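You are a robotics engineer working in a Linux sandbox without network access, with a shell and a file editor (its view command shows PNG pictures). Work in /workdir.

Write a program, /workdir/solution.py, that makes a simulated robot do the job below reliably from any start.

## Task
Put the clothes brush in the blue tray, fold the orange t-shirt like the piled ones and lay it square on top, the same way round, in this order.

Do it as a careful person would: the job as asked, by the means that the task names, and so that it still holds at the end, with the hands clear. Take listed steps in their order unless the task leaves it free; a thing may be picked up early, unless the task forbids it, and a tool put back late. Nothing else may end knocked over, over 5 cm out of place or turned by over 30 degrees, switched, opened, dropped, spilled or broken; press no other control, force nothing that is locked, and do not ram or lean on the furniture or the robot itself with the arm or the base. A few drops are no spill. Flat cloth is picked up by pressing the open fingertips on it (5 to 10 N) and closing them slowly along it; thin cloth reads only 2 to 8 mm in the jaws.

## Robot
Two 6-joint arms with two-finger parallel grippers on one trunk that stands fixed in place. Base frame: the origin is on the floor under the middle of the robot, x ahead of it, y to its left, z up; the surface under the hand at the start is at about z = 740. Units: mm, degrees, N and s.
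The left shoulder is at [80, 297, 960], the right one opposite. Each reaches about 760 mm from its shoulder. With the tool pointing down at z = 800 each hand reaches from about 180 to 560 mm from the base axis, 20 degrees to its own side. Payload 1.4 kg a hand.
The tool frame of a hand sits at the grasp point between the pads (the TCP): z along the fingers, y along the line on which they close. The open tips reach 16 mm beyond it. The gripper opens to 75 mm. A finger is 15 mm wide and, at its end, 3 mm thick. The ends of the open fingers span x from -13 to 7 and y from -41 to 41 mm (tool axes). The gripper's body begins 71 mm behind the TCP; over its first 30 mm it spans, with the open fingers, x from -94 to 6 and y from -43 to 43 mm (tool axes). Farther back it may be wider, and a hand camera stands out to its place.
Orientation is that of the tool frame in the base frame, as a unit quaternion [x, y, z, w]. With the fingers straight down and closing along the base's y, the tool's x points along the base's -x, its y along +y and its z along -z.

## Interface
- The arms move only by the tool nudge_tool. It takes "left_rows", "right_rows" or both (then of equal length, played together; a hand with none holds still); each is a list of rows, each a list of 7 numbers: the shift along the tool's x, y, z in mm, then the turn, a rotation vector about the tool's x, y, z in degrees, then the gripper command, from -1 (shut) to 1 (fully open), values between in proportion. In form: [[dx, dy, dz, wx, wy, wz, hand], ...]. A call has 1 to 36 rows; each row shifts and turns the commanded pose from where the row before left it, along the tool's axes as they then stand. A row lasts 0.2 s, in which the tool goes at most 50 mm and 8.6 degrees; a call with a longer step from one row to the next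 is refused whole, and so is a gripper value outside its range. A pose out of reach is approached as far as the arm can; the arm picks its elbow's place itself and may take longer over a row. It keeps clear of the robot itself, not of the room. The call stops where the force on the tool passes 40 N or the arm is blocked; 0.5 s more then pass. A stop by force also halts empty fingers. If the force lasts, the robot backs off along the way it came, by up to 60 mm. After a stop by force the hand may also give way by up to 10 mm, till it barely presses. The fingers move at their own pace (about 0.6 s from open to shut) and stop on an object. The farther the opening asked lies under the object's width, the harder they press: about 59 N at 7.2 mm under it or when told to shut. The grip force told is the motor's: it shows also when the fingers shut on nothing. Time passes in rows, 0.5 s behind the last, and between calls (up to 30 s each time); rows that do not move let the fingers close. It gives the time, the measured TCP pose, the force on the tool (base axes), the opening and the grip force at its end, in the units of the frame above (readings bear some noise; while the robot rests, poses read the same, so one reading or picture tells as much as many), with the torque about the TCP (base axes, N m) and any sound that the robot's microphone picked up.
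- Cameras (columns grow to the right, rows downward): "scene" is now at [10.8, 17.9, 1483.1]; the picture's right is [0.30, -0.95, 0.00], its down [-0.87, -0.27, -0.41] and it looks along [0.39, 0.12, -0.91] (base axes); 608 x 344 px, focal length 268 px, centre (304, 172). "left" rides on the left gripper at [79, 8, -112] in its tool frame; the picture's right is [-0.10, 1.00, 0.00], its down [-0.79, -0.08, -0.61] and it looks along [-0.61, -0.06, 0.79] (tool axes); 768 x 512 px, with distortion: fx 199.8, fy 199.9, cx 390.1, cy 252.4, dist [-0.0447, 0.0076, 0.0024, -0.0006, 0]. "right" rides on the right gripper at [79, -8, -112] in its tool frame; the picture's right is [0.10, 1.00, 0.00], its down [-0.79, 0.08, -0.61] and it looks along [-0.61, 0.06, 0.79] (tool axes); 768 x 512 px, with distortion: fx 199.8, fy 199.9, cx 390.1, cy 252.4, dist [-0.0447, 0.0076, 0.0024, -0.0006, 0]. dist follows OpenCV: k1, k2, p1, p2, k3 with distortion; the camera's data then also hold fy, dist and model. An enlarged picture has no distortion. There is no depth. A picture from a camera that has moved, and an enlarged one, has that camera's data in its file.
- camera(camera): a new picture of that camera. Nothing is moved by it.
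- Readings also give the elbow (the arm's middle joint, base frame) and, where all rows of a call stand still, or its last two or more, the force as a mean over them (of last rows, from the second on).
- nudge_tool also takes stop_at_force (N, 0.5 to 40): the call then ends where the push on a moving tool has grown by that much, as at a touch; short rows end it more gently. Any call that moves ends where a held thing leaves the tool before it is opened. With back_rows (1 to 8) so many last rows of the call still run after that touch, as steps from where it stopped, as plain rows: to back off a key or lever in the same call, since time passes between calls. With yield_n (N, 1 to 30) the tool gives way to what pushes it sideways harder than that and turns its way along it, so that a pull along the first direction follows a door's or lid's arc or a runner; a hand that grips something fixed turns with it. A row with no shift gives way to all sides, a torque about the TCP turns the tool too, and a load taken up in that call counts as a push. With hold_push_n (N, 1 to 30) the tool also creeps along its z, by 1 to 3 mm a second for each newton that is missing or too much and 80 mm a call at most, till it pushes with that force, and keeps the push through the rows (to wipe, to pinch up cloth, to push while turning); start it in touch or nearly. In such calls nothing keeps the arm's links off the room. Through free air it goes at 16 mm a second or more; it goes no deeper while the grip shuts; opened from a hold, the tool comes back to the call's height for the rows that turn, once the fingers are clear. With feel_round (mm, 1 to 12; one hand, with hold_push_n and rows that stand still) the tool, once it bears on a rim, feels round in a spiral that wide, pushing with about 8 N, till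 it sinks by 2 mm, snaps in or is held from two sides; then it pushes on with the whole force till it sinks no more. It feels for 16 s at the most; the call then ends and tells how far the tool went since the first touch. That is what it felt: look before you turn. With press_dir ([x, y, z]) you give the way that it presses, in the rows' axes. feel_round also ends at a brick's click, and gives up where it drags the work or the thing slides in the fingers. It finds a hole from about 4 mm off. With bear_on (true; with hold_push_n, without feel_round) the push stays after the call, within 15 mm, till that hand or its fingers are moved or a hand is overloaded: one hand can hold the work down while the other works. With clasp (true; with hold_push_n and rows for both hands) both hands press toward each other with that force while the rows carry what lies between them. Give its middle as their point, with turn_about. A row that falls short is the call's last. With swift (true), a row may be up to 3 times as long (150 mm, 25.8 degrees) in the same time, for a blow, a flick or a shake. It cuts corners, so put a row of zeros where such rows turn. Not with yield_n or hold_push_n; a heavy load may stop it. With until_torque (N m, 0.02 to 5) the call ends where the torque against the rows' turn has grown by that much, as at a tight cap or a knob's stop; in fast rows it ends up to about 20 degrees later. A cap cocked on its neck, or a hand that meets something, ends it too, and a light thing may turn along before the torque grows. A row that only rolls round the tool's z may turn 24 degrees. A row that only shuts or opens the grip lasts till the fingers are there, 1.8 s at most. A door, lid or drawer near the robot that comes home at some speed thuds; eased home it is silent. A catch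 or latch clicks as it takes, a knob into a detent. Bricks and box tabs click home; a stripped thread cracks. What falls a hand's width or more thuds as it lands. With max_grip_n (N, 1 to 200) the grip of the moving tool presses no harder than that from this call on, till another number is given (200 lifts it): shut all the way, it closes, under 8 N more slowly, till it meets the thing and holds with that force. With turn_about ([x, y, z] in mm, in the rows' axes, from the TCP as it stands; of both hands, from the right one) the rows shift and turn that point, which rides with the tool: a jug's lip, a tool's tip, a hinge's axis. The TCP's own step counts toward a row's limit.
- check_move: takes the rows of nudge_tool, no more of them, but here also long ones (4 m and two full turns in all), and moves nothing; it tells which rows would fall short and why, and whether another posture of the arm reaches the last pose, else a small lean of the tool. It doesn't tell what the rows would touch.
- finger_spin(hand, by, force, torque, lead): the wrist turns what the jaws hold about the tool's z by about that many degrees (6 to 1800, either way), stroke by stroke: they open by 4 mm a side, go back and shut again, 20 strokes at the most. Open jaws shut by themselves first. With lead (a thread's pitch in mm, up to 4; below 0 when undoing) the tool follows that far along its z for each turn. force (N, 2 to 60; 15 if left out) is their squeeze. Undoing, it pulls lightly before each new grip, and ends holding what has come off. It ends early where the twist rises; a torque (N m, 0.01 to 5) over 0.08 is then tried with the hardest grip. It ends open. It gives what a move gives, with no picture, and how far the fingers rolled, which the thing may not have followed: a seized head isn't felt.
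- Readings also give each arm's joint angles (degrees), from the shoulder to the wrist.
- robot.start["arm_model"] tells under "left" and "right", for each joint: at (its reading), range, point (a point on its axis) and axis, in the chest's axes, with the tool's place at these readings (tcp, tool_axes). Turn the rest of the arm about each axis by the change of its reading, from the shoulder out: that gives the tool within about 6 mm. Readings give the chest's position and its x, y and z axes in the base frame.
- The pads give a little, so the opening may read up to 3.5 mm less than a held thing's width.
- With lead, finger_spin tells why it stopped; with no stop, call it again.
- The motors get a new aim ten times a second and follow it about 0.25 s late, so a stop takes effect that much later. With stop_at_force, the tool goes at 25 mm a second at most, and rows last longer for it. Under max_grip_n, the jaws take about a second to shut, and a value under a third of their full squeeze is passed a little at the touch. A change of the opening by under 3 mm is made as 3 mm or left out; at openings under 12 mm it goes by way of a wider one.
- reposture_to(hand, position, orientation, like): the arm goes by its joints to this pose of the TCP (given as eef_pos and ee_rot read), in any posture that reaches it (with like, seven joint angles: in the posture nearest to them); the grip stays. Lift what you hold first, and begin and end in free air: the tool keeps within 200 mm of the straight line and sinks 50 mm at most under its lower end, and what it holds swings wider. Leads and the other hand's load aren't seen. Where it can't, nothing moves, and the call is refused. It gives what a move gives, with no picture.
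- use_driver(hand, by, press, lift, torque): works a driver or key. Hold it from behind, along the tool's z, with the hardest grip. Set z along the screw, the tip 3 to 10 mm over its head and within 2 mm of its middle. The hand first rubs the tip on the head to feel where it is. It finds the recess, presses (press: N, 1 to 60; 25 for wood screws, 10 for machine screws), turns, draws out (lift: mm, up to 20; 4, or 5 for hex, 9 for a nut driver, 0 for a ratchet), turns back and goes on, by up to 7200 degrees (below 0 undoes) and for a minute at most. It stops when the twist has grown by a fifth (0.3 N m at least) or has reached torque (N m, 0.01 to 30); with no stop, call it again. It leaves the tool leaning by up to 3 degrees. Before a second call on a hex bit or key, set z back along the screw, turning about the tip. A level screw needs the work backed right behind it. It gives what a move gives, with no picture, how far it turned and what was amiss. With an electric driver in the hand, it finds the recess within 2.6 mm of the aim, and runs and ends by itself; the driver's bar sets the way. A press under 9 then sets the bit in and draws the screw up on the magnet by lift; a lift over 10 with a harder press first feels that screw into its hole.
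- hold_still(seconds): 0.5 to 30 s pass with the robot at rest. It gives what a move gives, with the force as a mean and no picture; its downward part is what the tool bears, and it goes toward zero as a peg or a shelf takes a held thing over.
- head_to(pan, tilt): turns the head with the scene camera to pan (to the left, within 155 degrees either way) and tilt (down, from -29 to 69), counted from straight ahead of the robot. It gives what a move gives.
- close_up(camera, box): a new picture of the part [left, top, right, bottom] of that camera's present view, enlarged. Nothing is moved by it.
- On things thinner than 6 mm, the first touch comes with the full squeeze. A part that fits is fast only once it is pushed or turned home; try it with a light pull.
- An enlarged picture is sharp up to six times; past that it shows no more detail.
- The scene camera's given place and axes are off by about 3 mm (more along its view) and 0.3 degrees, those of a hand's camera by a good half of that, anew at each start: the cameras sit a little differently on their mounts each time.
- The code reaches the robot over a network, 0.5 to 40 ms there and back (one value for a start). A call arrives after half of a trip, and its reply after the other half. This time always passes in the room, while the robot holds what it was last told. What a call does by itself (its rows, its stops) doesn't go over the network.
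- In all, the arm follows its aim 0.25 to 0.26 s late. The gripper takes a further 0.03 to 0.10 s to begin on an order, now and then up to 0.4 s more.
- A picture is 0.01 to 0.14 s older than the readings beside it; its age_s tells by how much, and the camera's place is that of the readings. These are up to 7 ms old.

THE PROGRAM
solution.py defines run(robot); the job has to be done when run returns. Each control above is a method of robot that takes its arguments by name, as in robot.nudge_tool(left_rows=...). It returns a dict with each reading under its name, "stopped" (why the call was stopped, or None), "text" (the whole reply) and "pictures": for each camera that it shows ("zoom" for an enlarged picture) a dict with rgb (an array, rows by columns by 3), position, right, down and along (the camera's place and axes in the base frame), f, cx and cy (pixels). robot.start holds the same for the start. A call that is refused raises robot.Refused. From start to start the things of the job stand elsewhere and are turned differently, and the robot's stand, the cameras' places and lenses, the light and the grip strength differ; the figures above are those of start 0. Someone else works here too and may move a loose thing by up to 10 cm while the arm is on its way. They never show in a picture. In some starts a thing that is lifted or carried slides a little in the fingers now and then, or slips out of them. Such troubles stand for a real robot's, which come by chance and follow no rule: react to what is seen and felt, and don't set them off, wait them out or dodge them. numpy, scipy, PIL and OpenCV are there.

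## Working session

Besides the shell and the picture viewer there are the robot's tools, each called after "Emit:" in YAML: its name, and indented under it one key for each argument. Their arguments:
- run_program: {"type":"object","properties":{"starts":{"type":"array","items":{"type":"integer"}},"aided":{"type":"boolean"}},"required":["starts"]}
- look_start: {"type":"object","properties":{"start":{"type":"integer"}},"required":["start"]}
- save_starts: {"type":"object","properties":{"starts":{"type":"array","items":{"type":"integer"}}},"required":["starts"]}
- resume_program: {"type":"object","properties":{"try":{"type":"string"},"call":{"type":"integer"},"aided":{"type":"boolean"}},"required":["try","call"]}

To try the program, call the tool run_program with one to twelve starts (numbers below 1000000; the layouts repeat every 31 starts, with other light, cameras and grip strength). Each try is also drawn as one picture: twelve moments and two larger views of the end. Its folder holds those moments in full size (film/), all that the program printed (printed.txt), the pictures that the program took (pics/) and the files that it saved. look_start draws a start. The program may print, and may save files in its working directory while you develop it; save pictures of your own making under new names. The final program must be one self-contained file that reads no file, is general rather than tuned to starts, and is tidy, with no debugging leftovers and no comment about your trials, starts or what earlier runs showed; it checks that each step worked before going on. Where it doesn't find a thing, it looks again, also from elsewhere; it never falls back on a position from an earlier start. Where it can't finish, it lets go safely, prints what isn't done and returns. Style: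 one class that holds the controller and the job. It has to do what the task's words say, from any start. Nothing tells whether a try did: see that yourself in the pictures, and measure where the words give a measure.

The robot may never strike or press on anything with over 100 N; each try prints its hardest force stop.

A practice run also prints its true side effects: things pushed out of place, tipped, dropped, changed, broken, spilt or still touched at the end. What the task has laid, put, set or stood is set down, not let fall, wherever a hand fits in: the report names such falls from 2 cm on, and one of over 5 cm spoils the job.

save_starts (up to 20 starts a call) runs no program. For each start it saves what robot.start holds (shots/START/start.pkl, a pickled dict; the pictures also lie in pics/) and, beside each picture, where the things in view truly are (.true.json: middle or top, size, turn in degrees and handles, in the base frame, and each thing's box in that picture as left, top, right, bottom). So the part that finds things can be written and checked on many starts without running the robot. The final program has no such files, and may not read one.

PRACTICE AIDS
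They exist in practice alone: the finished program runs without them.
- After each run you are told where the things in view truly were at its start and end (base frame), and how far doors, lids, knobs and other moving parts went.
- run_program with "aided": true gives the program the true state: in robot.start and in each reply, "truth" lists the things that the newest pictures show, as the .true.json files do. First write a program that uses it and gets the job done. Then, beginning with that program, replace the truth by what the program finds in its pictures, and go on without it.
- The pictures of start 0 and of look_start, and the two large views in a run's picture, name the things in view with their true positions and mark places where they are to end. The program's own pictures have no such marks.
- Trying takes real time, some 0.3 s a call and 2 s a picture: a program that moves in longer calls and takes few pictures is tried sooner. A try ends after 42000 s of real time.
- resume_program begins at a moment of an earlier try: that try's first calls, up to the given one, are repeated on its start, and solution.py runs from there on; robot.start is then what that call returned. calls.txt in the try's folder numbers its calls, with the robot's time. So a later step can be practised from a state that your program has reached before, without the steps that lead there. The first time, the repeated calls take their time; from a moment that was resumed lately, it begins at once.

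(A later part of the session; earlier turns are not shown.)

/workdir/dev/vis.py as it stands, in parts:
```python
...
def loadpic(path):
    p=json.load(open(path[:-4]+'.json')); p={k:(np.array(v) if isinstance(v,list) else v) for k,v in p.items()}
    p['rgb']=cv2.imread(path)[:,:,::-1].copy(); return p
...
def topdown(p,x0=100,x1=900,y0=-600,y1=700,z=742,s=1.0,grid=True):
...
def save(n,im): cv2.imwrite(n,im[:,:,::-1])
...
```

Emit:
run_program:
  starts: [746,750,751,752,754,755,757,759,760,763,765,768]

```text
start 746: the program ran to its end; ended at 268 s after 115 calls; force stops 0; side effects: none; picture: runs/054_start746/film.png
truly, at the start (base frame, mm): clothes brush middle [413.0, -230.0, 757.0], turned -29.0 degrees; tee tray top [602.0, -343.0, 744.0], turned -57.0 degrees; orange t-shirt middle [454.0, 90.0, 742.0], its own corners (two of the hem, then the upper outer ends) [[204.0, -105.0, 742.0], [185.0, 259.0, 743.0], [567.0, 371.0, 743.0], [595.0, -177.0, 743.0]], the middle of its top edge [678.0, 102.0, 742.0], 100% lying open; folded club shirt middle [304.0, -424.0, 771.0], turned -90.0 degrees; folded club shirt middle [301.0, -433.0, 750.0], turned -92.0 degrees; blue tray middle [602.0, -343.0, 751.0], turned -57.0 degrees; paper tape roll middle [224.0, 410.0, 752.0], turned -90.0 degrees; badge carton middle [614.0, -570.0, 770.0], turned -90.0 degrees
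truly, at the end (base frame, mm): clothes brush middle [604.0, -331.0, 761.0], turned -57.0 degrees; tee tray top [602.0, -343.0, 744.0], turned -57.0 degrees; orange t-shirt middle [306.0, -433.0, 795.0], its own corners (two of the hem, then the upper outer ends) [[422.0, -389.0, 783.0], [412.0, -458.0, 790.0], [354.0, -402.0, 803.0], [337.0, -466.0, 800.0]], the middle of its top edge [424.0, -441.0, 780.0], 27% lying open; folded club shirt middle [304.0, -424.0, 771.0], turned -90.0 degrees; folded club shirt middle [301.0, -433.0, 750.0], turned -92.0 degrees; paper tape roll middle [224.0, 410.0, 752.0], turned -90.0 degrees; remote middle [249.0, -770.0, 749.0], turned -10.0 degrees; preamp middle [389.0, -780.0, 751.0], turned -98.0 degrees; badge carton middle [614.0, -570.0, 770.0], turned -90.0 degrees; mailer left inner wall middle [306.0, -891.0, 741.0], turned to 0.0 degrees (shut 90.0, open 0.0); blue tray middle [602.0, -343.0, 751.0], turned -57.0 degrees; mailer left wall top middle [306.0, -925.0, 741.0], turned to 0.0 degrees (shut 90.0, open 0.0)
truly, parts that move: mailer left inner wall turns from 90 (shut) to 0 (open) degrees: 0 at the start, 0 to 0 on the way, 0 at the end; room door lever turns from 0 (shut) to 40 (open) degrees: -0 at the start, -0 to -0 on the way, -0 at the end; mailer left wall top turns from 90 (shut) to 0 (open) degrees: 0 at the start, 0 to 0 on the way, 0 at the end

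start 750: the program ran to its end; ended at 269 s after 112 calls; force stops 0; side effects: none; picture: runs/054_start750/film.png
truly, at the start (base frame, mm): clothes brush middle [371.0, -78.0, 757.0], turned -11.0 degrees; tee tray top [705.0, -185.0, 744.0], turned -68.0 degrees; orange t-shirt middle [504.0, 240.0, 742.0], its own corners (two of the hem, then the upper outer ends) [[254.0, 45.0, 742.0], [235.0, 409.0, 743.0], [617.0, 521.0, 743.0], [645.0, -27.0, 743.0]], the middle of its top edge [728.0, 252.0, 742.0], 100% lying open; folded club shirt middle [364.0, -304.0, 771.0], turned -89.0 degrees; folded club shirt middle [361.0, -312.0, 750.0], turned -91.0 degrees; paper tape roll middle [274.0, 560.0, 752.0], turned -90.0 degrees
truly, at the end (base frame, mm): clothes brush middle [708.0, -184.0, 761.0], turned 118.0 degrees; tee tray top [701.0, -186.0, 744.0], turned -69.0 degrees; orange t-shirt middle [358.0, -305.0, 794.0], its own corners (two of the hem, then the upper outer ends) [[466.0, -277.0, 790.0], [473.0, -370.0, 786.0], [408.0, -257.0, 802.0], [410.0, -336.0, 794.0]], the middle of its top edge [482.0, -299.0, 782.0], 28% lying open; paper tape roll middle [274.0, 560.0, 752.0], turned -90.0 degrees; remote middle [299.0, -620.0, 749.0], turned -10.0 degrees; preamp middle [439.0, -630.0, 751.0], turned -98.0 degrees; mailer left inner wall middle [356.0, -741.0, 741.0], turned to 0.0 degrees (shut 90.0, open 0.0); mailer left wall top middle [356.0, -775.0, 741.0], turned to 0.0 degrees (shut 90.0, open 0.0); folded club shirt middle [364.0, -304.0, 771.0], turned -89.0 degrees; folded club shirt middle [361.0, -312.0, 750.0], turned -91.0 degrees; mailer left outer wall middle [356.0, -810.0, 741.0], turned to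 -0.0 degrees (shut 90.0, open 0.0); mailer left front ear middle [267.0, -819.0, 741.0], turned to -0.0 degrees (shut 90.0, open 0.0); mailer left back ear middle [445.0, -819.0, 741.0], turned to 0.0 degrees (shut 90.0, open 0.0); mailer left lid wing middle [536.0, -830.0, 741.0], turned to 0.0 degrees (shut 90.0, open 0.0); badge carton middle [664.0, -420.0, 770.0], turned -90.0 degrees; mailer front wall middle [266.0, -940.0, 741.0], turned to 0.0 degrees (shut 90.0, open 0.0)
truly, parts that move: mailer left inner wall turns from 90 (shut) to 0 (open) degrees: 0 at the start, 0 to 0 on the way, 0 at the end; mailer left wall top turns from 90 (shut) to 0 (open) degrees: 0 at the start, 0 to 0 on the way, 0 at the end; mailer left outer wall turns from 90 (shut) to 0 (open) degrees: -0 at the start, -0 to -0 on the way, -0 at the end; mailer left back ear turns from 90 (shut) to 0 (open) degrees: 0 at the start, 0 to 0 on the way, 0 at the end; mailer left lid wing turns from 90 (shut) to 0 (open) degrees: 0 at the start, 0 to 0 on the way, 0 at the end; mailer left front ear turns from 90 (shut) to 0 (open) degrees: -0 at the start, -0 to -0 on the way, -0 at the end; mailer front wall turns from 90 (shut) to 0 (open) degrees: 0 at the start, 0 to 0 on the way, 0 at the end

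start 751: the program ran to its end; ended at 255 s after 113 calls; force stops 0; side effects: none; picture: runs/054_start751/film.png
truly, at the start (base frame, mm): clothes brush middle [299.0, -67.0, 757.0], turned -25.0 degrees; tee tray top [603.0, -201.0, 744.0], turned -108.0 degrees; orange t-shirt middle [504.0, 240.0, 742.0], its own corners (two of the hem, then the upper outer ends) [[254.0, 45.0, 742.0], [235.0, 409.0, 743.0], [617.0, 521.0, 743.0], [645.0, -27.0, 743.0]], the middle of its top edge [728.0, 252.0, 742.0], 100% lying open; folded club shirt middle [365.0, -274.0, 771.0], turned -87.0 degrees; folded club shirt middle [365.0, -280.0, 750.0], turned -90.0 degrees; paper tape roll middle [274.0, 560.0, 752.0], turned -90.0 degrees; blue tray middle [603.0, -201.0, 751.0], turned -108.0 degrees
truly, at the end (base frame, mm): clothes brush middle [607.0, -200.0, 761.0], turned -107.0 degrees; tee tray top [603.0, -201.0, 744.0], turned -108.0 degrees; orange t-shirt middle [364.0, -275.0, 793.0], its own corners (two of the hem, then the upper outer ends) [[484.0, -224.0, 785.0], [488.0, -316.0, 784.0], [413.0, -231.0, 805.0], [424.0, -296.0, 789.0]], the middle of its top edge [482.0, -266.0, 786.0], 27% lying open; paper tape roll middle [274.0, 560.0, 752.0], turned -90.0 degrees; remote middle [299.0, -620.0, 749.0], turned -10.0 degrees; preamp middle [439.0, -630.0, 751.0], turned -98.0 degrees; mailer left inner wall middle [356.0, -741.0, 741.0], turned to 0.0 degrees (shut 90.0, open 0.0); mailer left wall top middle [356.0, -775.0, 741.0], turned to 0.0 degrees (shut 90.0, open 0.0); folded club shirt middle [365.0, -274.0, 771.0], turned -87.0 degrees; mailer left outer wall middle [356.0, -810.0, 741.0], turned to -0.0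 degrees (shut 90.0, open 0.0); folded club shirt middle [365.0, -280.0, 750.0], turned -90.0 degrees; mailer left front ear middle [267.0, -819.0, 741.0], turned to -0.0 degrees (shut 90.0, open 0.0); mailer left back ear middle [445.0, -819.0, 741.0], turned to 0.0 degrees (shut 90.0, open 0.0); mailer left lid wing middle [536.0, -830.0, 741.0], turned to 0.0 degrees (shut 90.0, open 0.0); badge carton middle [664.0, -420.0, 770.0], turned -90.0 degrees; mailer front wall middle [266.0, -940.0, 741.0], turned to 0.0 degrees (shut 90.0, open 0.0)
truly, parts that move: mailer left inner wall turns from 90 (shut) to 0 (open) degrees: 0 at the start, 0 to 0 on the way, 0 at the end; mailer left wall top turns from 90 (shut) to 0 (open) degrees: 0 at the start, 0 to 0 on the way, 0 at the end; mailer left outer wall turns from 90 (shut) to 0 (open) degrees: -0 at the start, -0 to -0 on the way, -0 at the end; mailer left front ear turns from 90 (shut) to 0 (open) degrees: -0 at the start, -0 to -0 on the way, -0 at the end; mailer left back ear turns from 90 (shut) to 0 (open) degrees: 0 at the start, 0 to 0 on the way, 0 at the end; mailer left lid wing turns from 90 (shut) to 0 (open) degrees: 0 at the start, 0 to 0 on the way, 0 at the end; mailer front wall turns from 90 (shut) to 0 (open) degrees: 0 at the start, 0 to 0 on the way, 0 at the end

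start 752: the program ran to its end; ended at 258 s after 112 calls; force stops 0; side effects: none; picture: runs/054_start752/film.png
truly, at the start (base frame, mm): clothes brush middle [395.0, -131.0, 757.0], turned -5.0 degrees; tee tray top [581.0, -311.0, 744.0], turned -95.0 degrees; orange t-shirt middle [467.0, 119.0, 742.0], its own corners (two of the hem, then the upper outer ends) [[215.0, -74.0, 742.0], [200.0, 291.0, 743.0], [582.0, 399.0, 743.0], [605.0, -150.0, 743.0]], the middle of its top edge [691.0, 129.0, 742.0], 100% lying open; folded club shirt middle [318.0, -365.0, 771.0], turned -89.0 degrees; folded club shirt middle [315.0, -373.0, 750.0], turned -91.0 degrees; blue tray middle [581.0, -311.0, 751.0], turned -95.0 degrees; paper tape roll middle [224.0, 460.0, 752.0], turned -90.0 degrees
truly, at the end (base frame, mm): clothes brush middle [586.0, -314.0, 761.0], turned 85.0 degrees; tee tray top [581.0, -311.0, 744.0], turned -95.0 degrees; orange t-shirt middle [312.0, -374.0, 794.0], its own corners (two of the hem, then the upper outer ends) [[438.0, -327.0, 784.0], [421.0, -427.0, 787.0], [350.0, -338.0, 802.0], [344.0, -391.0, 786.0]], the middle of its top edge [428.0, -388.0, 784.0], 28% lying open; paper tape roll middle [224.0, 460.0, 752.0], turned -90.0 degrees; folded club shirt middle [317.0, -365.0, 771.0], turned -89.0 degrees; remote middle [249.0, -720.0, 749.0], turned -10.0 degrees; folded club shirt middle [315.0, -373.0, 750.0], turned -91.0 degrees; preamp middle [389.0, -730.0, 751.0], turned -98.0 degrees; mailer left inner wall middle [306.0, -841.0, 741.0], turned to 0.0 degrees (shut 90.0, open 0.0); badge carton middle [614.0, -520.0, 770.0], turned -90.0 degrees; mailer left wall top middle [306.0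, -875.0, 741.0], turned to 0.0 degrees (shut 90.0, open 0.0); mailer left outer wall middle [306.0, -910.0, 741.0], turned to -0.0 degrees (shut 90.0, open 0.0); blue tray middle [581.0, -311.0, 751.0], turned -95.0 degrees; mailer left back ear middle [395.0, -919.0, 741.0], turned to 0.0 degrees (shut 90.0, open 0.0); mailer left front ear middle [217.0, -919.0, 741.0], turned to -0.0 degrees (shut 90.0, open 0.0)
truly, parts that move: mailer left inner wall turns from 90 (shut) to 0 (open) degrees: 0 at the start, 0 to 0 on the way, 0 at the end; mailer left outer wall turns from 90 (shut) to 0 (open) degrees: -0 at the start, -0 to -0 on the way, -0 at the end; mailer left back ear turns from 90 (shut) to 0 (open) degrees: 0 at the start, 0 to 0 on the way, 0 at the end; mailer left front ear turns from 90 (shut) to 0 (open) degrees: -0 at the start, -0 to -0 on the way, -0 at the end; room door lever turns from 0 (shut) to 40 (open) degrees: -0 at the start, -0 to -0 on the way, -0 at the end; mailer left wall top turns from 90 (shut) to 0 (open) degrees: 0 at the start, 0 to 0 on the way, 0 at the end

start 754: the program ran to its end; ended at 265 s after 113 calls; force stops 0; side effects: none; picture: runs/054_start754/film.png
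truly, at the start (base frame, mm): clothes brush middle [348.0, -11.0, 757.0], turned 12.0 degrees; tee tray top [599.0, -212.0, 744.0], turned -114.0 degrees; orange t-shirt middle [504.0, 240.0, 742.0], its own corners (two of the hem, then the upper outer ends) [[254.0, 45.0, 742.0], [235.0, 409.0, 743.0], [617.0, 521.0, 743.0], [645.0, -27.0, 743.0]], the middle of its top edge [728.0, 252.0, 742.0], 100% lying open; folded club shirt middle [362.0, -289.0, 771.0], turned -89.0 degrees; folded club shirt middle [360.0, -297.0, 750.0], turned -92.0 degrees; blue tray middle [599.0, -212.0, 751.0], turned -114.0 degrees
truly, at the end (base frame, mm): clothes brush middle [595.0, -220.0, 761.0], turned 67.0 degrees; tee tray top [599.0, -212.0, 744.0], turned -114.0 degrees; orange t-shirt middle [351.0, -294.0, 794.0], its own corners (two of the hem, then the upper outer ends) [[470.0, -271.0, 787.0], [473.0, -324.0, 786.0], [417.0, -265.0, 806.0], [398.0, -321.0, 791.0]], the middle of its top edge [472.0, -293.0, 787.0], 25% lying open; paper tape roll middle [274.0, 560.0, 752.0], turned -90.0 degrees; remote middle [299.0, -620.0, 749.0], turned -10.0 degrees; preamp middle [439.0, -630.0, 751.0], turned -98.0 degrees; mailer left inner wall middle [356.0, -741.0, 741.0], turned to 0.0 degrees (shut 90.0, open 0.0); folded club shirt middle [362.0, -289.0, 771.0], turned -89.0 degrees; folded club shirt middle [360.0, -297.0, 750.0], turned -92.0 degrees; mailer left wall top middle [356.0, -775.0, 741.0], turned to 0.0 degrees (shut 90.0, open 0.0); mailer left outer wall middle [356.0, -810.0, 741.0], turned to -0.0 degrees (shut 90.0, open 0.0); mailer left front ear middle [267.0, -819.0, 741.0], turned to -0.0 degrees (shut 90.0, open 0.0); mailer left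 back ear middle [445.0, -819.0, 741.0], turned to 0.0 degrees (shut 90.0, open 0.0); badge carton middle [664.0, -420.0, 770.0], turned -90.0 degrees; mailer left lid wing middle [536.0, -830.0, 741.0], turned to 0.0 degrees (shut 90.0, open 0.0)
truly, parts that move: mailer left inner wall turns from 90 (shut) to 0 (open) degrees: 0 at the start, 0 to 0 on the way, 0 at the end; mailer left wall top turns from 90 (shut) to 0 (open) degrees: 0 at the start, 0 to 0 on the way, 0 at the end; mailer left outer wall turns from 90 (shut) to 0 (open) degrees: -0 at the start, -0 to -0 on the way, -0 at the end; mailer left front ear turns from 90 (shut) to 0 (open) degrees: -0 at the start, -0 to -0 on the way, -0 at the end; mailer left back ear turns from 90 (shut) to 0 (open) degrees: 0 at the start, 0 to 0 on the way, 0 at the end; mailer left lid wing turns from 90 (shut) to 0 (open) degrees: 0 at the start, 0 to 0 on the way, 0 at the end

start 755: the program ran to its end; ended at 267 s after 119 calls; force stops 0; side effects: none; picture: runs/054_start755/film.png
truly, at the start (base frame, mm): clothes brush middle [251.0, -50.0, 757.0], turned -2.0 degrees; tee tray top [611.0, -224.0, 744.0], turned -123.0 degrees; orange t-shirt middle [454.0, 240.0, 742.0], its own corners (two of the hem, then the upper outer ends) [[204.0, 45.0, 742.0], [185.0, 409.0, 743.0], [567.0, 521.0, 743.0], [595.0, -27.0, 743.0]], the middle of its top edge [678.0, 252.0, 742.0], 100% lying open; folded club shirt middle [325.0, -258.0, 771.0], turned -89.0 degrees; folded club shirt middle [323.0, -266.0, 750.0], turned -91.0 degrees; blue tray middle [611.0, -224.0, 751.0], turned -123.0 degrees
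truly, at the end (base frame, mm): clothes brush middle [613.0, -224.0, 761.0], turned 58.0 degrees; tee tray top [611.0, -224.0, 744.0], turned -123.0 degrees; orange t-shirt middle [304.0, -259.0, 794.0], its own corners (two of the hem, then the upper outer ends) [[424.0, -181.0, 786.0], [414.0, -291.0, 788.0], [342.0, -217.0, 799.0], [345.0, -308.0, 796.0]], the middle of its top edge [424.0, -261.0, 783.0], 28% lying open; paper tape roll middle [224.0, 560.0, 752.0], turned -90.0 degrees; remote middle [249.0, -620.0, 749.0], turned -10.0 degrees; preamp middle [389.0, -630.0, 751.0], turned -98.0 degrees; mailer left inner wall middle [306.0, -741.0, 741.0], turned to 0.0 degrees (shut 90.0, open 0.0); mailer left wall top middle [306.0, -775.0, 741.0], turned to 0.0 degrees (shut 90.0, open 0.0); mailer left outer wall middle [306.0, -810.0, 741.0], turned to -0.0 degrees (shut 90.0, open 0.0); folded club shirt middle [325.0, -258.0, 771.0], turned -89.0 degrees; folded club shirt middle [323.0, -266.0, 750.0], turned -91.0 degrees; mailer left back ear middle [395.0, -819.0, 741.0], turned to 0.0 degrees (shut 90.0, open 0.0); mailer left front ear middle [217.0, -819.0, 741.0], turned to -0.0 degrees (shut 90.0, open 0.0); badge carton middle [614.0, -420.0, 770.0], turned -90.0 degrees; mailer left lid wing middle [486.0, -830.0, 741.0], turned to 0.0 degrees (shut 90.0, open 0.0); mailer middle [306.0, -940.0, 741.0], turned -90.0 degrees
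truly, parts that move: mailer left inner wall turns from 90 (shut) to 0 (open) degrees: 0 at the start, 0 to 0 on the way, 0 at the end; mailer left wall top turns from 90 (shut) to 0 (open) degrees: 0 at the start, 0 to 0 on the way, 0 at the end; mailer left outer wall turns from 90 (shut) to 0 (open) degrees: -0 at the start, -0 to -0 on the way, -0 at the end; mailer left back ear turns from 90 (shut) to 0 (open) degrees: 0 at the start, 0 to 0 on the way, 0 at the end; mailer left lid wing turns from 90 (shut) to 0 (open) degrees: 0 at the start, 0 to 0 on the way, 0 at the end; mailer left front ear turns from 90 (shut) to 0 (open) degrees: -0 at the start, -0 to -0 on the way, -0 at the end; mailer back wall turns from 90 (shut) to 0 (open) degrees: -0 at the start, -0 to -0 on the way, -0 at the end

start 757: the program ran to its end; ended at 326 s after 137 calls; force stops 0; side effects: none; picture: runs/054_start757/film.png
truly, at the start (base frame, mm): clothes brush middle [342.0, -4.0, 757.0], turned -3.0 degrees; tee tray top [624.0, -212.0, 744.0], turned -85.0 degrees; orange t-shirt middle [504.0, 240.0, 742.0], its own corners (two of the hem, then the upper outer ends) [[254.0, 45.0, 742.0], [235.0, 409.0, 743.0], [617.0, 521.0, 743.0], [645.0, -27.0, 743.0]], the middle of its top edge [728.0, 252.0, 742.0], 100% lying open; folded club shirt middle [373.0, -271.0, 771.0], turned -86.0 degrees; folded club shirt middle [374.0, -277.0, 750.0], turned -89.0 degrees
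truly, at the end (base frame, mm): clothes brush middle [628.0, -210.0, 761.0], turned -87.0 degrees; tee tray top [624.0, -212.0, 744.0], turned -85.0 degrees; orange t-shirt middle [405.0, -304.0, 793.0], its own corners (two of the hem, then the upper outer ends) [[346.0, -160.0, 783.0], [516.0, -190.0, 754.0], [433.0, -171.0, 782.0], [459.0, -311.0, 792.0]], the middle of its top edge [515.0, -318.0, 783.0], 32% lying open; paper tape roll middle [274.0, 560.0, 752.0], turned -90.0 degrees; remote middle [299.0, -620.0, 749.0], turned -10.0 degrees; preamp middle [439.0, -630.0, 751.0], turned -98.0 degrees; mailer left inner wall middle [356.0, -741.0, 741.0], turned to 0.0 degrees (shut 90.0, open 0.0); mailer left wall top middle [356.0, -775.0, 741.0], turned to 0.0 degrees (shut 90.0, open 0.0); mailer left outer wall middle [356.0, -810.0, 741.0], turned to -0.0 degrees (shut 90.0, open 0.0); folded club shirt middle [373.0, -271.0, 771.0], turned -86.0 degrees; mailer left front ear middle [267.0, -819.0, 741.0], turned to -0.0 degrees (shut 90.0, open 0.0); folded club shirt middle [374.0, -277.0, 750.0], turned -89.0 degrees; mailer left back ear middle [445.0, -819.0, 741.0], turned to 0.0 degrees (shut 90.0, open 0.0); mailer left lid wing middle [536.0, -830.0, 741.0], turned to 0.0 degrees (shut 90.0, open 0.0); badge carton middle [664.0, -420.0, 770.0], turned -90.0 degrees; mailer front wall middle [266.0, -940.0, 741.0], turned to 0.0 degrees (shut 90.0, open 0.0)
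truly, parts that move: mailer left inner wall turns from 90 (shut) to 0 (open) degrees: 0 at the start, 0 to 0 on the way, 0 at the end; mailer left wall top turns from 90 (shut) to 0 (open) degrees: 0 at the start, 0 to 0 on the way, 0 at the end; mailer left outer wall turns from 90 (shut) to 0 (open) degrees: -0 at the start, -0 to -0 on the way, -0 at the end; mailer left back ear turns from 90 (shut) to 0 (open) degrees: 0 at the start, 0 to 0 on the way, 0 at the end; mailer left lid wing turns from 90 (shut) to 0 (open) degrees: 0 at the start, 0 to 0 on the way, 0 at the end; mailer left front ear turns from 90 (shut) to 0 (open) degrees: -0 at the start, -0 to -0 on the way, -0 at the end; mailer front wall turns from 90 (shut) to 0 (open) degrees: 0 at the start, 0 to 0 on the way, 0 at the end
Not done: lay the t-shirt on the pile (the t-shirt does not lie face up).

start 759: the program ran to its end; ended at 254 s after 112 calls; force stops 0; side effects: none; picture: runs/054_start759/film.png
truly, at the start (base frame, mm): clothes brush middle [300.0, -64.0, 757.0], turned -31.0 degrees; tee tray top [612.0, -261.0, 744.0], turned -103.0 degrees; orange t-shirt middle [504.0, 190.0, 742.0], its own corners (two of the hem, then the upper outer ends) [[254.0, -5.0, 742.0], [235.0, 359.0, 743.0], [617.0, 471.0, 743.0], [645.0, -77.0, 743.0]], the middle of its top edge [728.0, 202.0, 742.0], 100% lying open; folded club shirt middle [374.0, -306.0, 771.0], turned -91.0 degrees; folded club shirt middle [371.0, -316.0, 750.0], turned -94.0 degrees; blue tray middle [612.0, -261.0, 751.0], turned -103.0 degrees
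truly, at the end (base frame, mm): clothes brush middle [612.0, -266.0, 761.0], turned -104.0 degrees; tee tray top [612.0, -261.0, 744.0], turned -103.0 degrees; orange t-shirt middle [366.0, -307.0, 793.0], its own corners (two of the hem, then the upper outer ends) [[484.0, -279.0, 789.0], [485.0, -348.0, 786.0], [424.0, -271.0, 801.0], [423.0, -339.0, 793.0]], the middle of its top edge [484.0, -310.0, 786.0], 27% lying open; paper tape roll middle [274.0, 510.0, 752.0], turned -90.0 degrees; remote middle [299.0, -670.0, 749.0], turned -10.0 degrees; preamp middle [439.0, -680.0, 751.0], turned -98.0 degrees; folded club shirt middle [374.0, -306.0, 771.0], turned -91.0 degrees; folded club shirt middle [371.0, -316.0, 750.0], turned -94.0 degrees; mailer left inner wall middle [356.0, -791.0, 741.0], turned to 0.0 degrees (shut 90.0, open 0.0); mailer left wall top middle [356.0, -825.0, 741.0], turned to 0.0 degrees (shut 90.0, open 0.0); mailer left outer wall middle [356.0, -860.0, 741.0], turned to -0.0 degrees (shut 90.0, open 0.0); mailer left front ear middle [267.0, -869.0, 741.0], turned to -0.0 degrees (shut 90.0, open 0.0); badge carton middle [664.0, -470.0, 770.0], turned -90.0 degrees; mailer left back ear middle [445.0, -869.0, 741.0], turned to 0.0 degrees (shut 90.0, open 0.0)
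truly, parts that move: mailer left inner wall turns from 90 (shut) to 0 (open) degrees: 0 at the start, 0 to 0 on the way, 0 at the end; mailer left wall top turns from 90 (shut) to 0 (open) degrees: 0 at the start, 0 to 0 on the way, 0 at the end; mailer left outer wall turns from 90 (shut) to 0 (open) degrees: -0 at the start, -0 to -0 on the way, -0 at the end; mailer left front ear turns from 90 (shut) to 0 (open) degrees: -0 at the start, -0 to -0 on the way, -0 at the end; mailer left back ear turns from 90 (shut) to 0 (open) degrees: 0 at the start, 0 to 0 on the way, 0 at the end

start 760: the program ran to its end; ended at 286 s after 118 calls; force stops 0; side effects: none; picture: runs/054_start760/film.png
truly, at the start (base frame, mm): clothes brush middle [456.0, -222.0, 757.0], turned -4.0 degrees; tee tray top [609.0, -375.0, 744.0], turned -94.0 degrees; orange t-shirt middle [494.0, 74.0, 742.0], its own corners (two of the hem, then the upper outer ends) [[246.0, -124.0, 742.0], [223.0, 240.0, 743.0], [604.0, 356.0, 743.0], [638.0, -192.0, 743.0]], the middle of its top edge [718.0, 88.0, 742.0], 100% lying open; folded club shirt middle [366.0, -425.0, 771.0], turned -89.0 degrees; folded club shirt middle [364.0, -433.0, 750.0], turned -91.0 degrees; blue tray middle [609.0, -375.0, 751.0], turned -94.0 degrees; paper tape roll middle [274.0, 410.0, 752.0], turned -90.0 degrees
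truly, at the end (base frame, mm): clothes brush middle [618.0, -380.0, 761.0], turned 87.0 degrees; tee tray top [609.0, -375.0, 744.0], turned -94.0 degrees; orange t-shirt middle [355.0, -431.0, 793.0], its own corners (two of the hem, then the upper outer ends) [[481.0, -398.0, 789.0], [475.0, -476.0, 788.0], [409.0, -393.0, 799.0], [424.0, -460.0, 792.0]], the middle of its top edge [470.0, -437.0, 790.0], 27% lying open; folded club shirt middle [366.0, -425.0, 771.0], turned -89.0 degrees; folded club shirt middle [364.0, -433.0, 750.0], turned -91.0 degrees; paper tape roll middle [274.0, 410.0, 752.0], turned -90.0 degrees; remote middle [299.0, -770.0, 749.0], turned -10.0 degrees; preamp middle [439.0, -780.0, 751.0], turned -98.0 degrees; mailer left inner wall middle [356.0, -891.0, 741.0], turned to 0.0 degrees (shut 90.0, open 0.0); badge carton middle [664.0, -570.0, 770.0], turned -90.0 degrees; blue tray middle [609.0, -375.0, 751.0], turned -94.0 degrees; mailer left wall top middle [356.0, -925.0, 741.0], turned to 0.0 degrees (shut 90.0, open 0.0)
truly, parts that move: mailer left inner wall turns from 90 (shut) to 0 (open) degrees: 0 at the start, 0 to 0 on the way, 0 at the end; room door lever turns from 0 (shut) to 40 (open) degrees: -0 at the start, -0 to -0 on the way, -0 at the end; mailer left wall top turns from 90 (shut) to 0 (open) degrees: 0 at the start, 0 to 0 on the way, 0 at the end

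start 763: the program ran to its end; ended at 252 s after 113 calls; force stops 0; side effects: none; picture: runs/054_start763/film.png
truly, at the start (base frame, mm): clothes brush middle [316.0, -86.0, 757.0], turned -172.0 degrees; tee tray top [542.0, -168.0, 744.0], turned -74.0 degrees; orange t-shirt middle [454.0, 240.0, 742.0], its own corners (two of the hem, then the upper outer ends) [[204.0, 45.0, 742.0], [185.0, 409.0, 743.0], [567.0, 521.0, 743.0], [595.0, -27.0, 743.0]], the middle of its top edge [678.0, 252.0, 742.0], 100% lying open; folded club shirt middle [306.0, -269.0, 771.0], turned -87.0 degrees; folded club shirt middle [305.0, -276.0, 750.0], turned -90.0 degrees; remote middle [249.0, -620.0, 749.0], turned -10.0 degrees; preamp middle [389.0, -630.0, 751.0], turned -98.0 degrees; mailer left inner wall middle [306.0, -741.0, 741.0], turned to 0.0 degrees (shut 90.0, open 0.0); paper tape roll middle [224.0, 560.0, 752.0], turned -90.0 degrees; badge carton middle [614.0, -420.0, 770.0], turned -90.0 degrees; mailer left wall top middle [306.0, -775.0, 741.0], turned to 0.0 degrees (shut 90.0, open 0.0); blue tray middle [542.0, -168.0, 751.0], turned -74.0 degrees; mailer left outer wall middle [306.0, -810.0, 741.0], turned to -0.0 degrees (shut 90.0, open 0.0)
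truly, at the end (base frame, mm): clothes brush middle [541.0, -162.0, 761.0], turned 106.0 degrees; tee tray top [542.0, -168.0, 744.0], turned -74.0 degrees; orange t-shirt middle [304.0, -270.0, 796.0], its own corners (two of the hem, then the upper outer ends) [[404.0, -206.0, 786.0], [396.0, -303.0, 786.0], [377.0, -280.0, 802.0], [365.0, -287.0, 808.0]], the middle of its top edge [431.0, -267.0, 775.0], 29% lying open; paper tape roll middle [224.0, 560.0, 752.0], turned -90.0 degrees; remote middle [249.0, -620.0, 749.0], turned -10.0 degrees; preamp middle [389.0, -630.0, 751.0], turned -98.0 degrees; mailer left inner wall middle [306.0, -741.0, 741.0], turned to 0.0 degrees (shut 90.0, open 0.0); mailer left wall top middle [306.0, -775.0, 741.0], turned to 0.0 degrees (shut 90.0, open 0.0); mailer left outer wall middle [306.0, -810.0, 741.0], turned to -0.0 degrees (shut 90.0, open 0.0); folded club shirt middle [306.0, -269.0, 771.0], turned -87.0 degrees; folded club shirt middle [305.0, -276.0, 750.0], turned -90.0 degrees; mailer left front ear middle [217.0, -819.0, 741.0], turned to -0.0 degrees (shut 90.0, open 0.0); mailer left back ear middle [395.0, -819.0, 741.0], turned to 0.0 degrees (shut 90.0, open 0.0); badge carton middle [614.0, -420.0, 770.0], turned -90.0 degrees; mailer left lid wing middle [486.0, -830.0, 741.0], turned to 0.0 degrees (shut 90.0, open 0.0); mailer middle [306.0, -940.0, 741.0], turned -90.0 degrees
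truly, parts that move: mailer left inner wall turns from 90 (shut) to 0 (open) degrees: 0 at the start, 0 to 0 on the way, 0 at the end; mailer left wall top turns from 90 (shut) to 0 (open) degrees: 0 at the start, 0 to 0 on the way, 0 at the end; mailer left outer wall turns from 90 (shut) to 0 (open) degrees: -0 at the start, -0 to -0 on the way, -0 at the end; mailer left front ear turns from 90 (shut) to 0 (open) degrees: -0 at the start, -0 to -0 on the way, -0 at the end; mailer left back ear turns from 90 (shut) to 0 (open) degrees: 0 at the start, 0 to 0 on the way, 0 at the end; mailer left lid wing turns from 90 (shut) to 0 (open) degrees: 0 at the start, 0 to 0 on the way, 0 at the end; mailer back wall turns from 90 (shut) to 0 (open) degrees: -0 at the start, -0 to -0 on the way, -0 at the end

start 765: the program ran to its end; ended at 257 s after 112 calls; force stops 0; side effects: none; picture: runs/054_start765/film.png
truly, at the start (base frame, mm): clothes brush middle [333.0, -129.0, 757.0], turned -9.0 degrees; tee tray top [589.0, -308.0, 744.0], turned -95.0 degrees; orange t-shirt middle [504.0, 190.0, 742.0], its own corners (two of the hem, then the upper outer ends) [[254.0, -5.0, 742.0], [235.0, 359.0, 743.0], [617.0, 471.0, 743.0], [645.0, -77.0, 743.0]], the middle of its top edge [728.0, 202.0, 742.0], 100% lying open; folded club shirt middle [370.0, -341.0, 771.0], turned -94.0 degrees; folded club shirt middle [367.0, -352.0, 750.0], turned -97.0 degrees; blue tray middle [589.0, -308.0, 751.0], turned -95.0 degrees; paper tape roll middle [274.0, 510.0, 752.0], turned -90.0 degrees
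truly, at the end (base frame, mm): clothes brush middle [591.0, -310.0, 761.0], turned 85.0 degrees; tee tray top [589.0, -308.0, 744.0], turned -95.0 degrees; orange t-shirt middle [367.0, -335.0, 794.0], its own corners (two of the hem, then the upper outer ends) [[475.0, -300.0, 788.0], [471.0, -362.0, 787.0], [427.0, -303.0, 795.0], [415.0, -371.0, 794.0]], the middle of its top edge [491.0, -340.0, 779.0], 28% lying open; paper tape roll middle [274.0, 510.0, 752.0], turned -90.0 degrees; remote middle [299.0, -670.0, 749.0], turned -10.0 degrees; preamp middle [439.0, -680.0, 751.0], turned -98.0 degrees; folded club shirt middle [370.0, -341.0, 771.0], turned -94.0 degrees; folded club shirt middle [367.0, -352.0, 750.0], turned -97.0 degrees; mailer left inner wall middle [356.0, -791.0, 741.0], turned to 0.0 degrees (shut 90.0, open 0.0); mailer left wall top middle [356.0, -825.0, 741.0], turned to 0.0 degrees (shut 90.0, open 0.0); mailer left outer wall middle [356.0, -860.0, 741.0], turned to -0.0 degrees (shut 90.0, open 0.0); mailer left front ear middle [267.0, -869.0, 741.0], turned to -0.0 degrees (shut 90.0, open 0.0); mailer left back ear middle [445.0, -869.0, 741.0], turned to 0.0 degrees (shut 90.0, open 0.0); badge carton middle [664.0, -470.0, 770.0], turned -90.0 degrees; blue tray middle [589.0, -308.0, 751.0], turned -95.0 degrees
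truly, parts that move: mailer left inner wall turns from 90 (shut) to 0 (open) degrees: 0 at the start, 0 to 0 on the way, 0 at the end; mailer left back ear turns from 90 (shut) to 0 (open) degrees: 0 at the start, 0 to 0 on the way, 0 at the end; mailer left outer wall turns from 90 (shut) to 0 (open) degrees: -0 at the start, -0 to -0 on the way, -0 at the end; mailer left front ear turns from 90 (shut) to 0 (open) degrees: -0 at the start, -0 to -0 on the way, -0 at the end; mailer left lid wing turns from 90 (shut) to 0 (open) degrees: 0 at the start, 0 to 0 on the way, 0 at the end; mailer left wall top turns from 90 (shut) to 0 (open) degrees: 0 at the start, 0 to 0 on the way, 0 at the end

start 768: the program ran to its end; ended at 251 s after 112 calls; force stops 0; side effects: none; picture: runs/054_start768/film.png
truly, at the start (base frame, mm): clothes brush middle [405.0, 44.0, 757.0], turned 11.0 degrees; tee tray top [627.0, -124.0, 744.0], turned -91.0 degrees; orange t-shirt middle [504.0, 290.0, 742.0], its own corners (two of the hem, then the upper outer ends) [[254.0, 95.0, 742.0], [235.0, 459.0, 743.0], [617.0, 571.0, 743.0], [645.0, 23.0, 743.0]], the middle of its top edge [728.0, 302.0, 742.0], 100% lying open; folded club shirt middle [366.0, -231.0, 771.0], turned -87.0 degrees; folded club shirt middle [366.0, -238.0, 750.0], turned -90.0 degrees; blue tray middle [627.0, -124.0, 751.0], turned -91.0 degrees; paper tape roll middle [274.0, 610.0, 752.0], turned -90.0 degrees
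truly, at the end (base frame, mm): clothes brush middle [625.0, -128.0, 761.0], turned -93.0 degrees; tee tray top [627.0, -124.0, 744.0], turned -91.0 degrees; orange t-shirt middle [351.0, -231.0, 794.0], its own corners (two of the hem, then the upper outer ends) [[468.0, -177.0, 788.0], [480.0, -298.0, 789.0], [404.0, -201.0, 797.0], [405.0, -250.0, 787.0]], the middle of its top edge [466.0, -215.0, 786.0], 27% lying open; remote middle [299.0, -570.0, 749.0], turned -10.0 degrees; paper tape roll middle [274.0, 610.0, 752.0], turned -90.0 degrees; preamp middle [439.0, -580.0, 751.0], turned -98.0 degrees; mailer left inner wall middle [356.0, -691.0, 741.0], turned to 0.0 degrees (shut 90.0, open 0.0); mailer left wall top middle [356.0, -725.0, 741.0], turned to 0.0 degrees (shut 90.0, open 0.0); mailer left outer wall middle [356.0, -760.0, 741.0], turned to -0.0 degrees (shut 90.0, open 0.0); mailer left front ear middle [267.0, -769.0, 741.0], turned to -0.0 degrees (shut 90.0, open 0.0); mailer left back ear middle [445.0, -769.0, 741.0], turned to 0.0 degrees (shut 90.0, open 0.0); folded club shirt middle [366.0, -231.0, 771.0], turned -87.0 degrees; folded club shirt middle [366.0, -238.0, 750.0], turned -90.0 degrees; mailer left lid wing middle [536.0, -780.0, 741.0], turned to 0.0 degrees (shut 90.0, open 0.0); mailer front wall middle [266.0, -890.0, 741.0], turned to 0.0 degrees (shut 90.0, open 0.0); mailer middle [356.0, -890.0, 741.0], turned -90.0 degrees
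truly, parts that move: mailer left inner wall turns from 90 (shut) to 0 (open) degrees: 0 at the start, 0 to 0 on the way, 0 at the end; mailer left wall top turns from 90 (shut) to 0 (open) degrees: 0 at the start, 0 to 0 on the way, 0 at the end; mailer left outer wall turns from 90 (shut) to 0 (open) degrees: -0 at the start, -0 to -0 on the way, -0 at the end; mailer left back ear turns from 90 (shut) to 0 (open) degrees: 0 at the start, 0 to 0 on the way, 0 at the end; mailer left lid wing turns from 90 (shut) to 0 (open) degrees: 0 at the start, 0 to 0 on the way, 0 at the end; mailer back wall turns from 90 (shut) to 0 (open) degrees: -0 at the start, -0 to -0 on the way, -0 at the end; mailer left front ear turns from 90 (shut) to 0 (open) degrees: -0 at the start, -0 to -0 on the way, -0 at the end; mailer front wall turns from 90 (shut) to 0 (open) degrees: 0 at the start, 0 to 0 on the way, 0 at the end
```

```bash
cd /workdir/dev; python fin.py 054
```

```text
(no output)
```

View /workdir/dev/t.png

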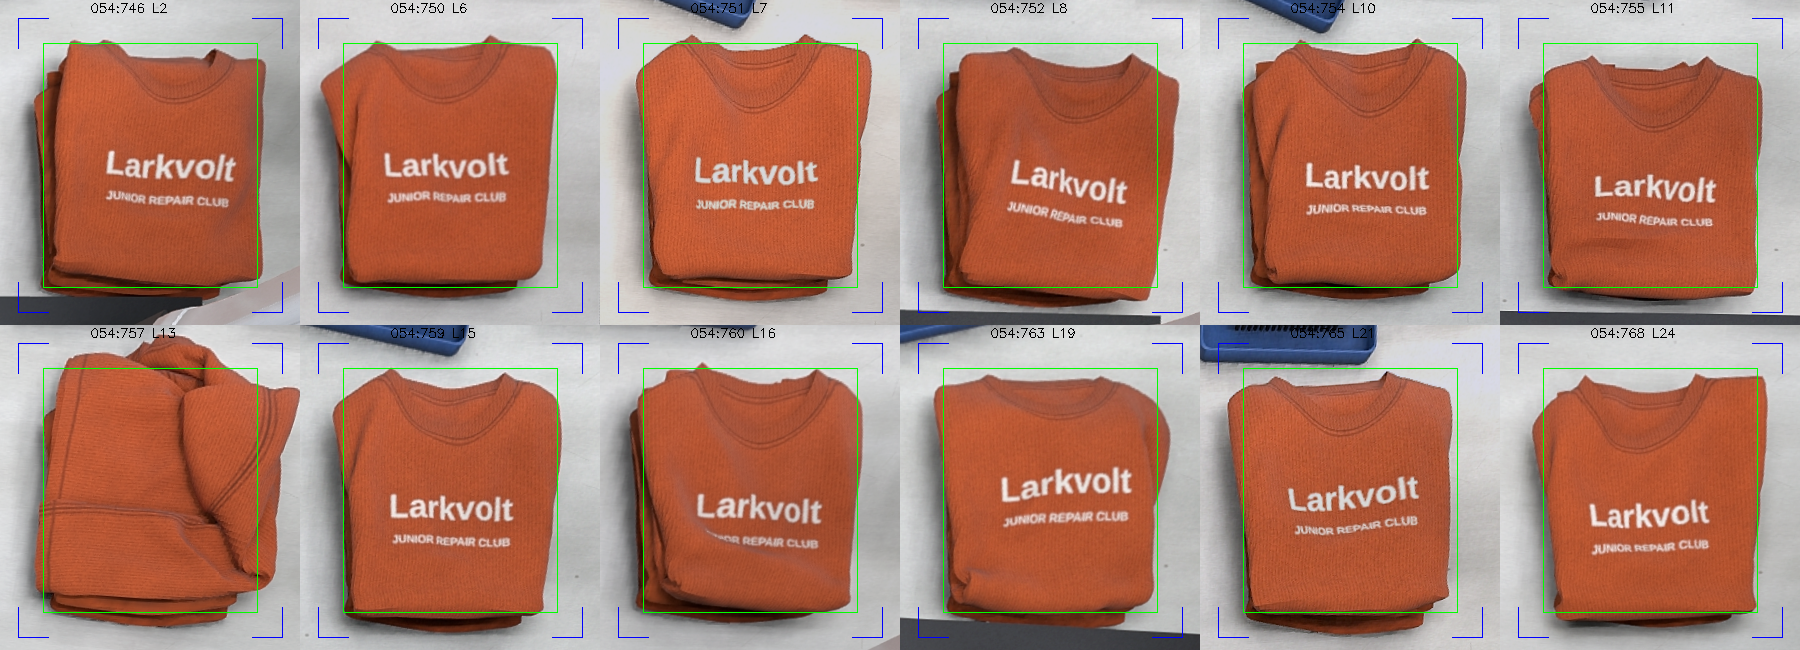

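View /workdir/runs/054_start757/film.png

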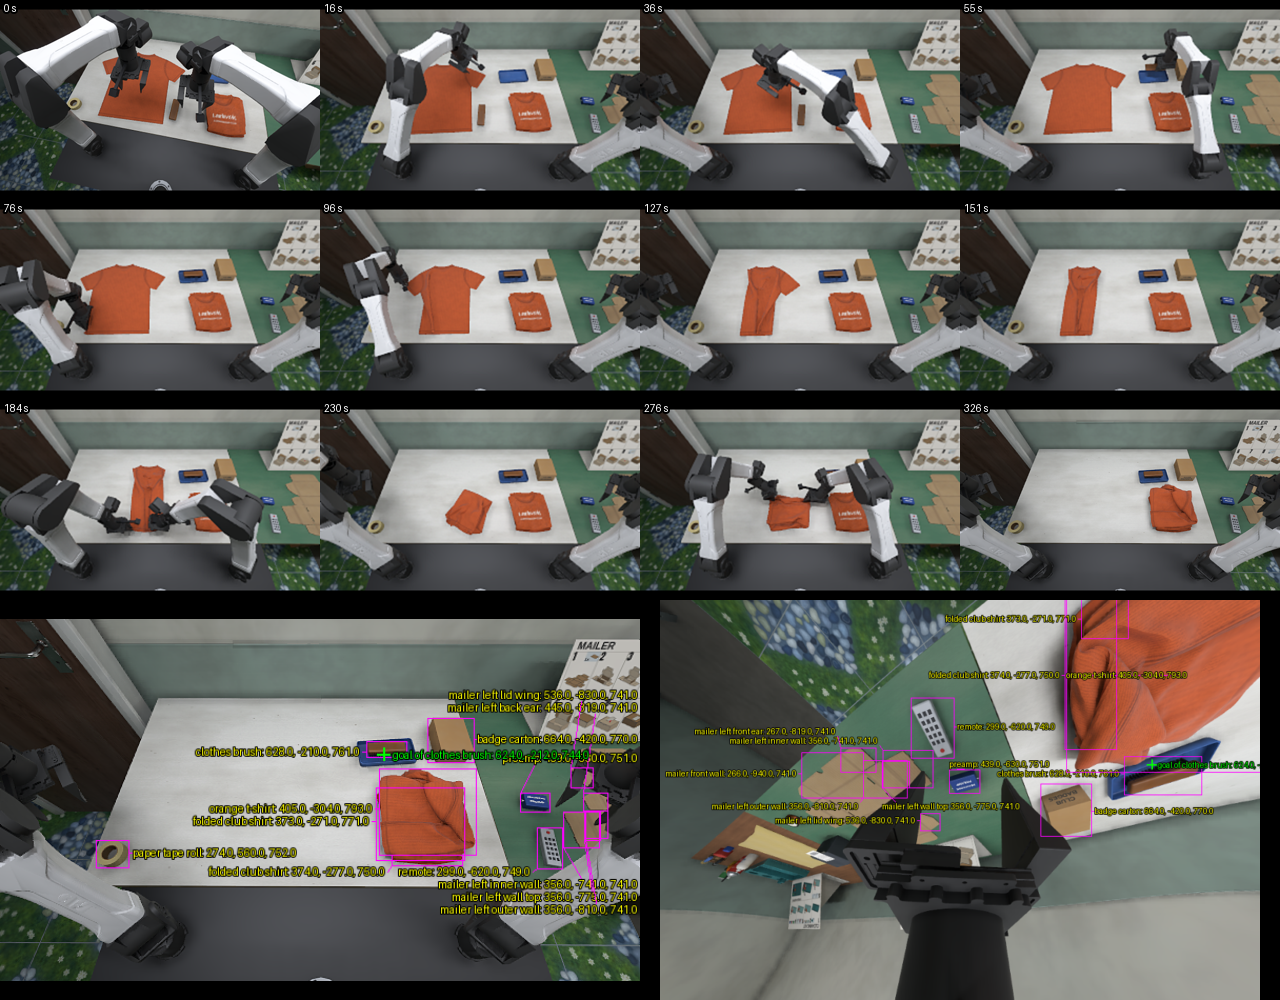

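```bash
cd /workdir/runs/054_start757; cat calls.txt | sed -n 75,140p | tr '\n' ';'; ls pics | grep png | tr '\n' ' '; cat /workdir/dev/row.py; sed -n 1,60p /workdir/dev/vis.py
```

```text
75 148.3 s nudge_tool;76 151.1 s nudge_tool;77 151.1 s close_up;78 158.1 s nudge_tool;79 162.8 s nudge_tool;80 168.1 s nudge_tool;81 168.1 s close_up;82 174.4 s nudge_tool;83 174.5 s close_up;84 174.6 s camera;85 174.6 s camera;86 177.0 s nudge_tool;87 184.1 s nudge_tool;88 187.9 s nudge_tool;89 192.1 s nudge_tool;90 193.0 s nudge_tool;91 199.9 s nudge_tool;92 205.1 s nudge_tool;93 205.1 s close_up;94 209.9 s nudge_tool;95 217.6 s nudge_tool;96 221.9 s nudge_tool;97 229.7 s nudge_tool;98 231.0 s nudge_tool;99 231.0 s close_up;100 235.4 s nudge_tool;101 241.5 s nudge_tool;102 245.5 s nudge_tool;103 245.5 s close_up;104 245.6 s close_up;105 251.7 s nudge_tool;106 251.7 s close_up;107 251.9 s camera;108 251.9 s camera;109 254.3 s nudge_tool;110 257.4 s nudge_tool;111 259.9 s nudge_tool;112 259.9 s camera;113 262.3 s nudge_tool;114 266.0 s nudge_tool;115 268.5 s nudge_tool;116 268.5 s camera;117 270.9 s nudge_tool;118 273.4 s nudge_tool;119 276.1 s nudge_tool;120 278.2 s nudge_tool;121 280.6 s nudge_tool;122 285.6 s nudge_tool;123 285.6 s close_up;124 285.7 s close_up;125 291.6 s nudge_tool;126 291.6 s close_up;127 291.8 s camera;128 291.8 s camera;129 294.1 s nudge_tool;130 306.5 s nudge_tool;131 312.7 s nudge_tool;132 316.7 s nudge_tool;133 319.0 s nudge_tool;134 321.1 s nudge_tool;135 326.1 s nudge_tool;136 326.2 s close_up;137 326.3 s close_up;000_left.png 000_right.png 000_scene.png 003_scene.png 004_zoom.png 005_zoom.png 007_left.png 010_left.png 013_left.png 015_left.png 018_left.png 020_zoom.png 023_right.png 025_right.png 027_right.png 030_right.png 032_right.png 035_zoom.png 037_zoom.png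 044_zoom.png 049_zoom.png 050_zoom.png 052_zoom.png 053_left.png 062_zoom.png 064_zoom.png 065_left.png 074_zoom.png 077_zoom.png 078_left.png 086_zoom.png 088_zoom.png 089_left.png 098_zoom.png 103_zoom.png 106_zoom.png 107_left.png 108_right.png 118_zoom.png 126_zoom.png 131_zoom.png 132_zoom.png 134_zoom.png 135_left.png 136_right.png 141_left.png 145_left.png 153_zoom.png 154_zoom.png 157_zoom.png 158_left.png 159_right.png 168_zoom.png 169_zoom.png import sys,glob,cv2,numpy as np,os
# row.py run starts pattern x0 x1 y0 y1 scale [cols]: the maps (x 170..800, y -560..560) of each start, one row a start
run,starts,pat=sys.argv[1],sys.argv[2],sys.argv[3].split(','); x0,x1,y0,y1=map(int,sys.argv[4:8]); sc=float(sys.argv[8]); cols=int(sys.argv[9]) if len(sys.argv)>9 else 0
ds=sorted(glob.glob(f'/workdir/runs/{run}_start*')) if starts=='all' else [d for s in starts.split(',') for r in run.split(',') for d in glob.glob(f'/workdir/runs/{r}_start{s}')]
rows=[]; H,W=int((x1-x0)*sc),int((y1-y0)*sc)
for d in ds:
    r=[]
    fs=[]
    for p in pat:
        last=p.endswith('$'); g=sorted(glob.glob(f'{d}/x*{p.rstrip("$")}*.png')); fs+=g[-1:] if last else g
    for f in sorted(set(fs)):
        im=cv2.imread(f)
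        if im.shape[:2]==(630,1120): im=im[800-x1:800-x0,560-y1:560-y0]
        im=np.clip(im*(205/np.percentile(im,92)),0,255).astype(np.uint8)
        k=min(H/im.shape[0],W/im.shape[1]); im=cv2.resize(im,(min(W,round(im.shape[1]*k)),min(H,round(im.shape[0]*k))),interpolation=cv2.INTER_AREA); im=np.pad(im,((0,H-im.shape[0]),(0,W-im.shape[1]),(0,0)))
        cv2.putText(im,os.path.basename(d).replace('_start',':')+' '+os.path.basename(f)[1:9],(3,12),0,0.42,(0,0,0),1); r.append(im)
    rows.append(r)
if cols: a=[i for r in rows for i in r]; rows=[a[i:i+cols] for i in range(0,len(a),cols)]
n=max(map(len,rows)); cv2.imwrite('/workdir/dev/t.png',np.vstack([np.hstack(r+[np.zeros((H,W,3),np.uint8)]*(n-len(r))) for r in rows]))
import numpy as np, cv2, json, sys
def loadpic(path):
    p=json.load(open(path[:-4]+'.json')); p={k:(np.array(v) if isinstance(v,list) else v) for k,v in p.items()}
    p['rgb']=cv2.imread(path)[:,:,::-1].copy(); return p
def project(p,P):
    d=np.asarray(P,float)-p['position']; z=d@p['along']; x=d@p['right']/z; y=d@p['down']/z
    if 'dist' in p:
        k1,k2,p1,p2,k3=p['dist']; r=x*x+y*y; g=1+k1*r+k2*r*r+k3*r**3
        x,y=x*g+2*p1*x*y+p2*(r+2*x*x), y*g+p1*(r+2*y*y)+2*p2*x*y
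    return np.stack([p['cx']+p['f']*x,p['cy']+p.get('fy',p['f'])*y],-1)
def topdown(p,x0=100,x1=900,y0=-600,y1=700,z=742,s=1.0,grid=True):
    xs=np.arange(x1,x0,-1/s); ys=np.arange(y1,y0,-1/s)
    X,Y=np.meshgrid(xs,ys,indexing='ij'); uv=project(p,np.stack([X,Y,np.full_like(X,z)],-1)).astype(np.float32)-0.5
    im=cv2.remap(p['rgb'],uv[...,0],uv[...,1],cv2.INTER_CUBIC)
    if grid:
        ov=im.copy()
        for x in range(int(np.ceil(x0/50))*50,int(x1),50):
            r=int((x1-x)*s); cv2.line(ov,(0,r),(im.shape[1],r),(0,160,255),1)
            if x%100==0: cv2.putText(im,str(x),(2,r-2),0,0.4,(255,255,0),1);cv2.putText(ov,str(x),(2,r-2),0,0.4,(255,255,0),1)
        for y in range(int(np.ceil(y0/50))*50,int(y1),50):
            c=int((y1-y)*s); cv2.line(ov,(c,0),(c,im.shape[0]),(0,160,255),1)
            if y%100==0: cv2.putText(im,str(y),(c+2,12),0,0.4,(255,255,0),1);cv2.putText(ov,str(y),(c+2,12),0,0.4,(255,255,0),1)
        im=cv2.addWeighted(im,0.75,ov,0.25,0)
    return im
def save(n,im): cv2.imwrite(n,im[:,:,::-1])
if __name__=='__main__':
    save('/workdir/dev/t.png',topdown(loadpic(sys.argv[1]),*[float(a) for a in sys.argv[2:]]))
```

```bash
cd /workdir/dev; cat > seq.py <<'E'
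# seq.py DIR x0 x1 y0 y1 scale cols names... : pictures of a try mapped on the table
import vis,sys,glob,cv2,numpy as np
d=sys.argv[1]; x0,x1,y0,y1=map(int,sys.argv[2:6]); s=float(sys.argv[6]); cols=int(sys.argv[7]); ims=[]
for n in sys.argv[8:]:
    f=glob.glob(f'/workdir/runs/{d}/pics/{int(n):03d}_*.png')[0]
    im=vis.topdown(vis.loadpic(f),x0,x1,y0,y1,z=745,s=s,grid=False); im=np.clip(im*(225/np.percentile(im,92)),0,255).astype(np.uint8)
    cv2.putText(im,n,(3,14),0,.5,(0,0,255),1); ims.append(im)
ims+=[ims[0]*0]*(-len(ims)%cols); vis.save('t.png',np.vstack([np.hstack(ims[i:i+cols]) for i in range(0,len(ims),cols)]))
E
python seq.py 054_start757 180 780 -150 300 0.9 4 103 106 118 126 131 134 153 157
```

```text
(no output)
```

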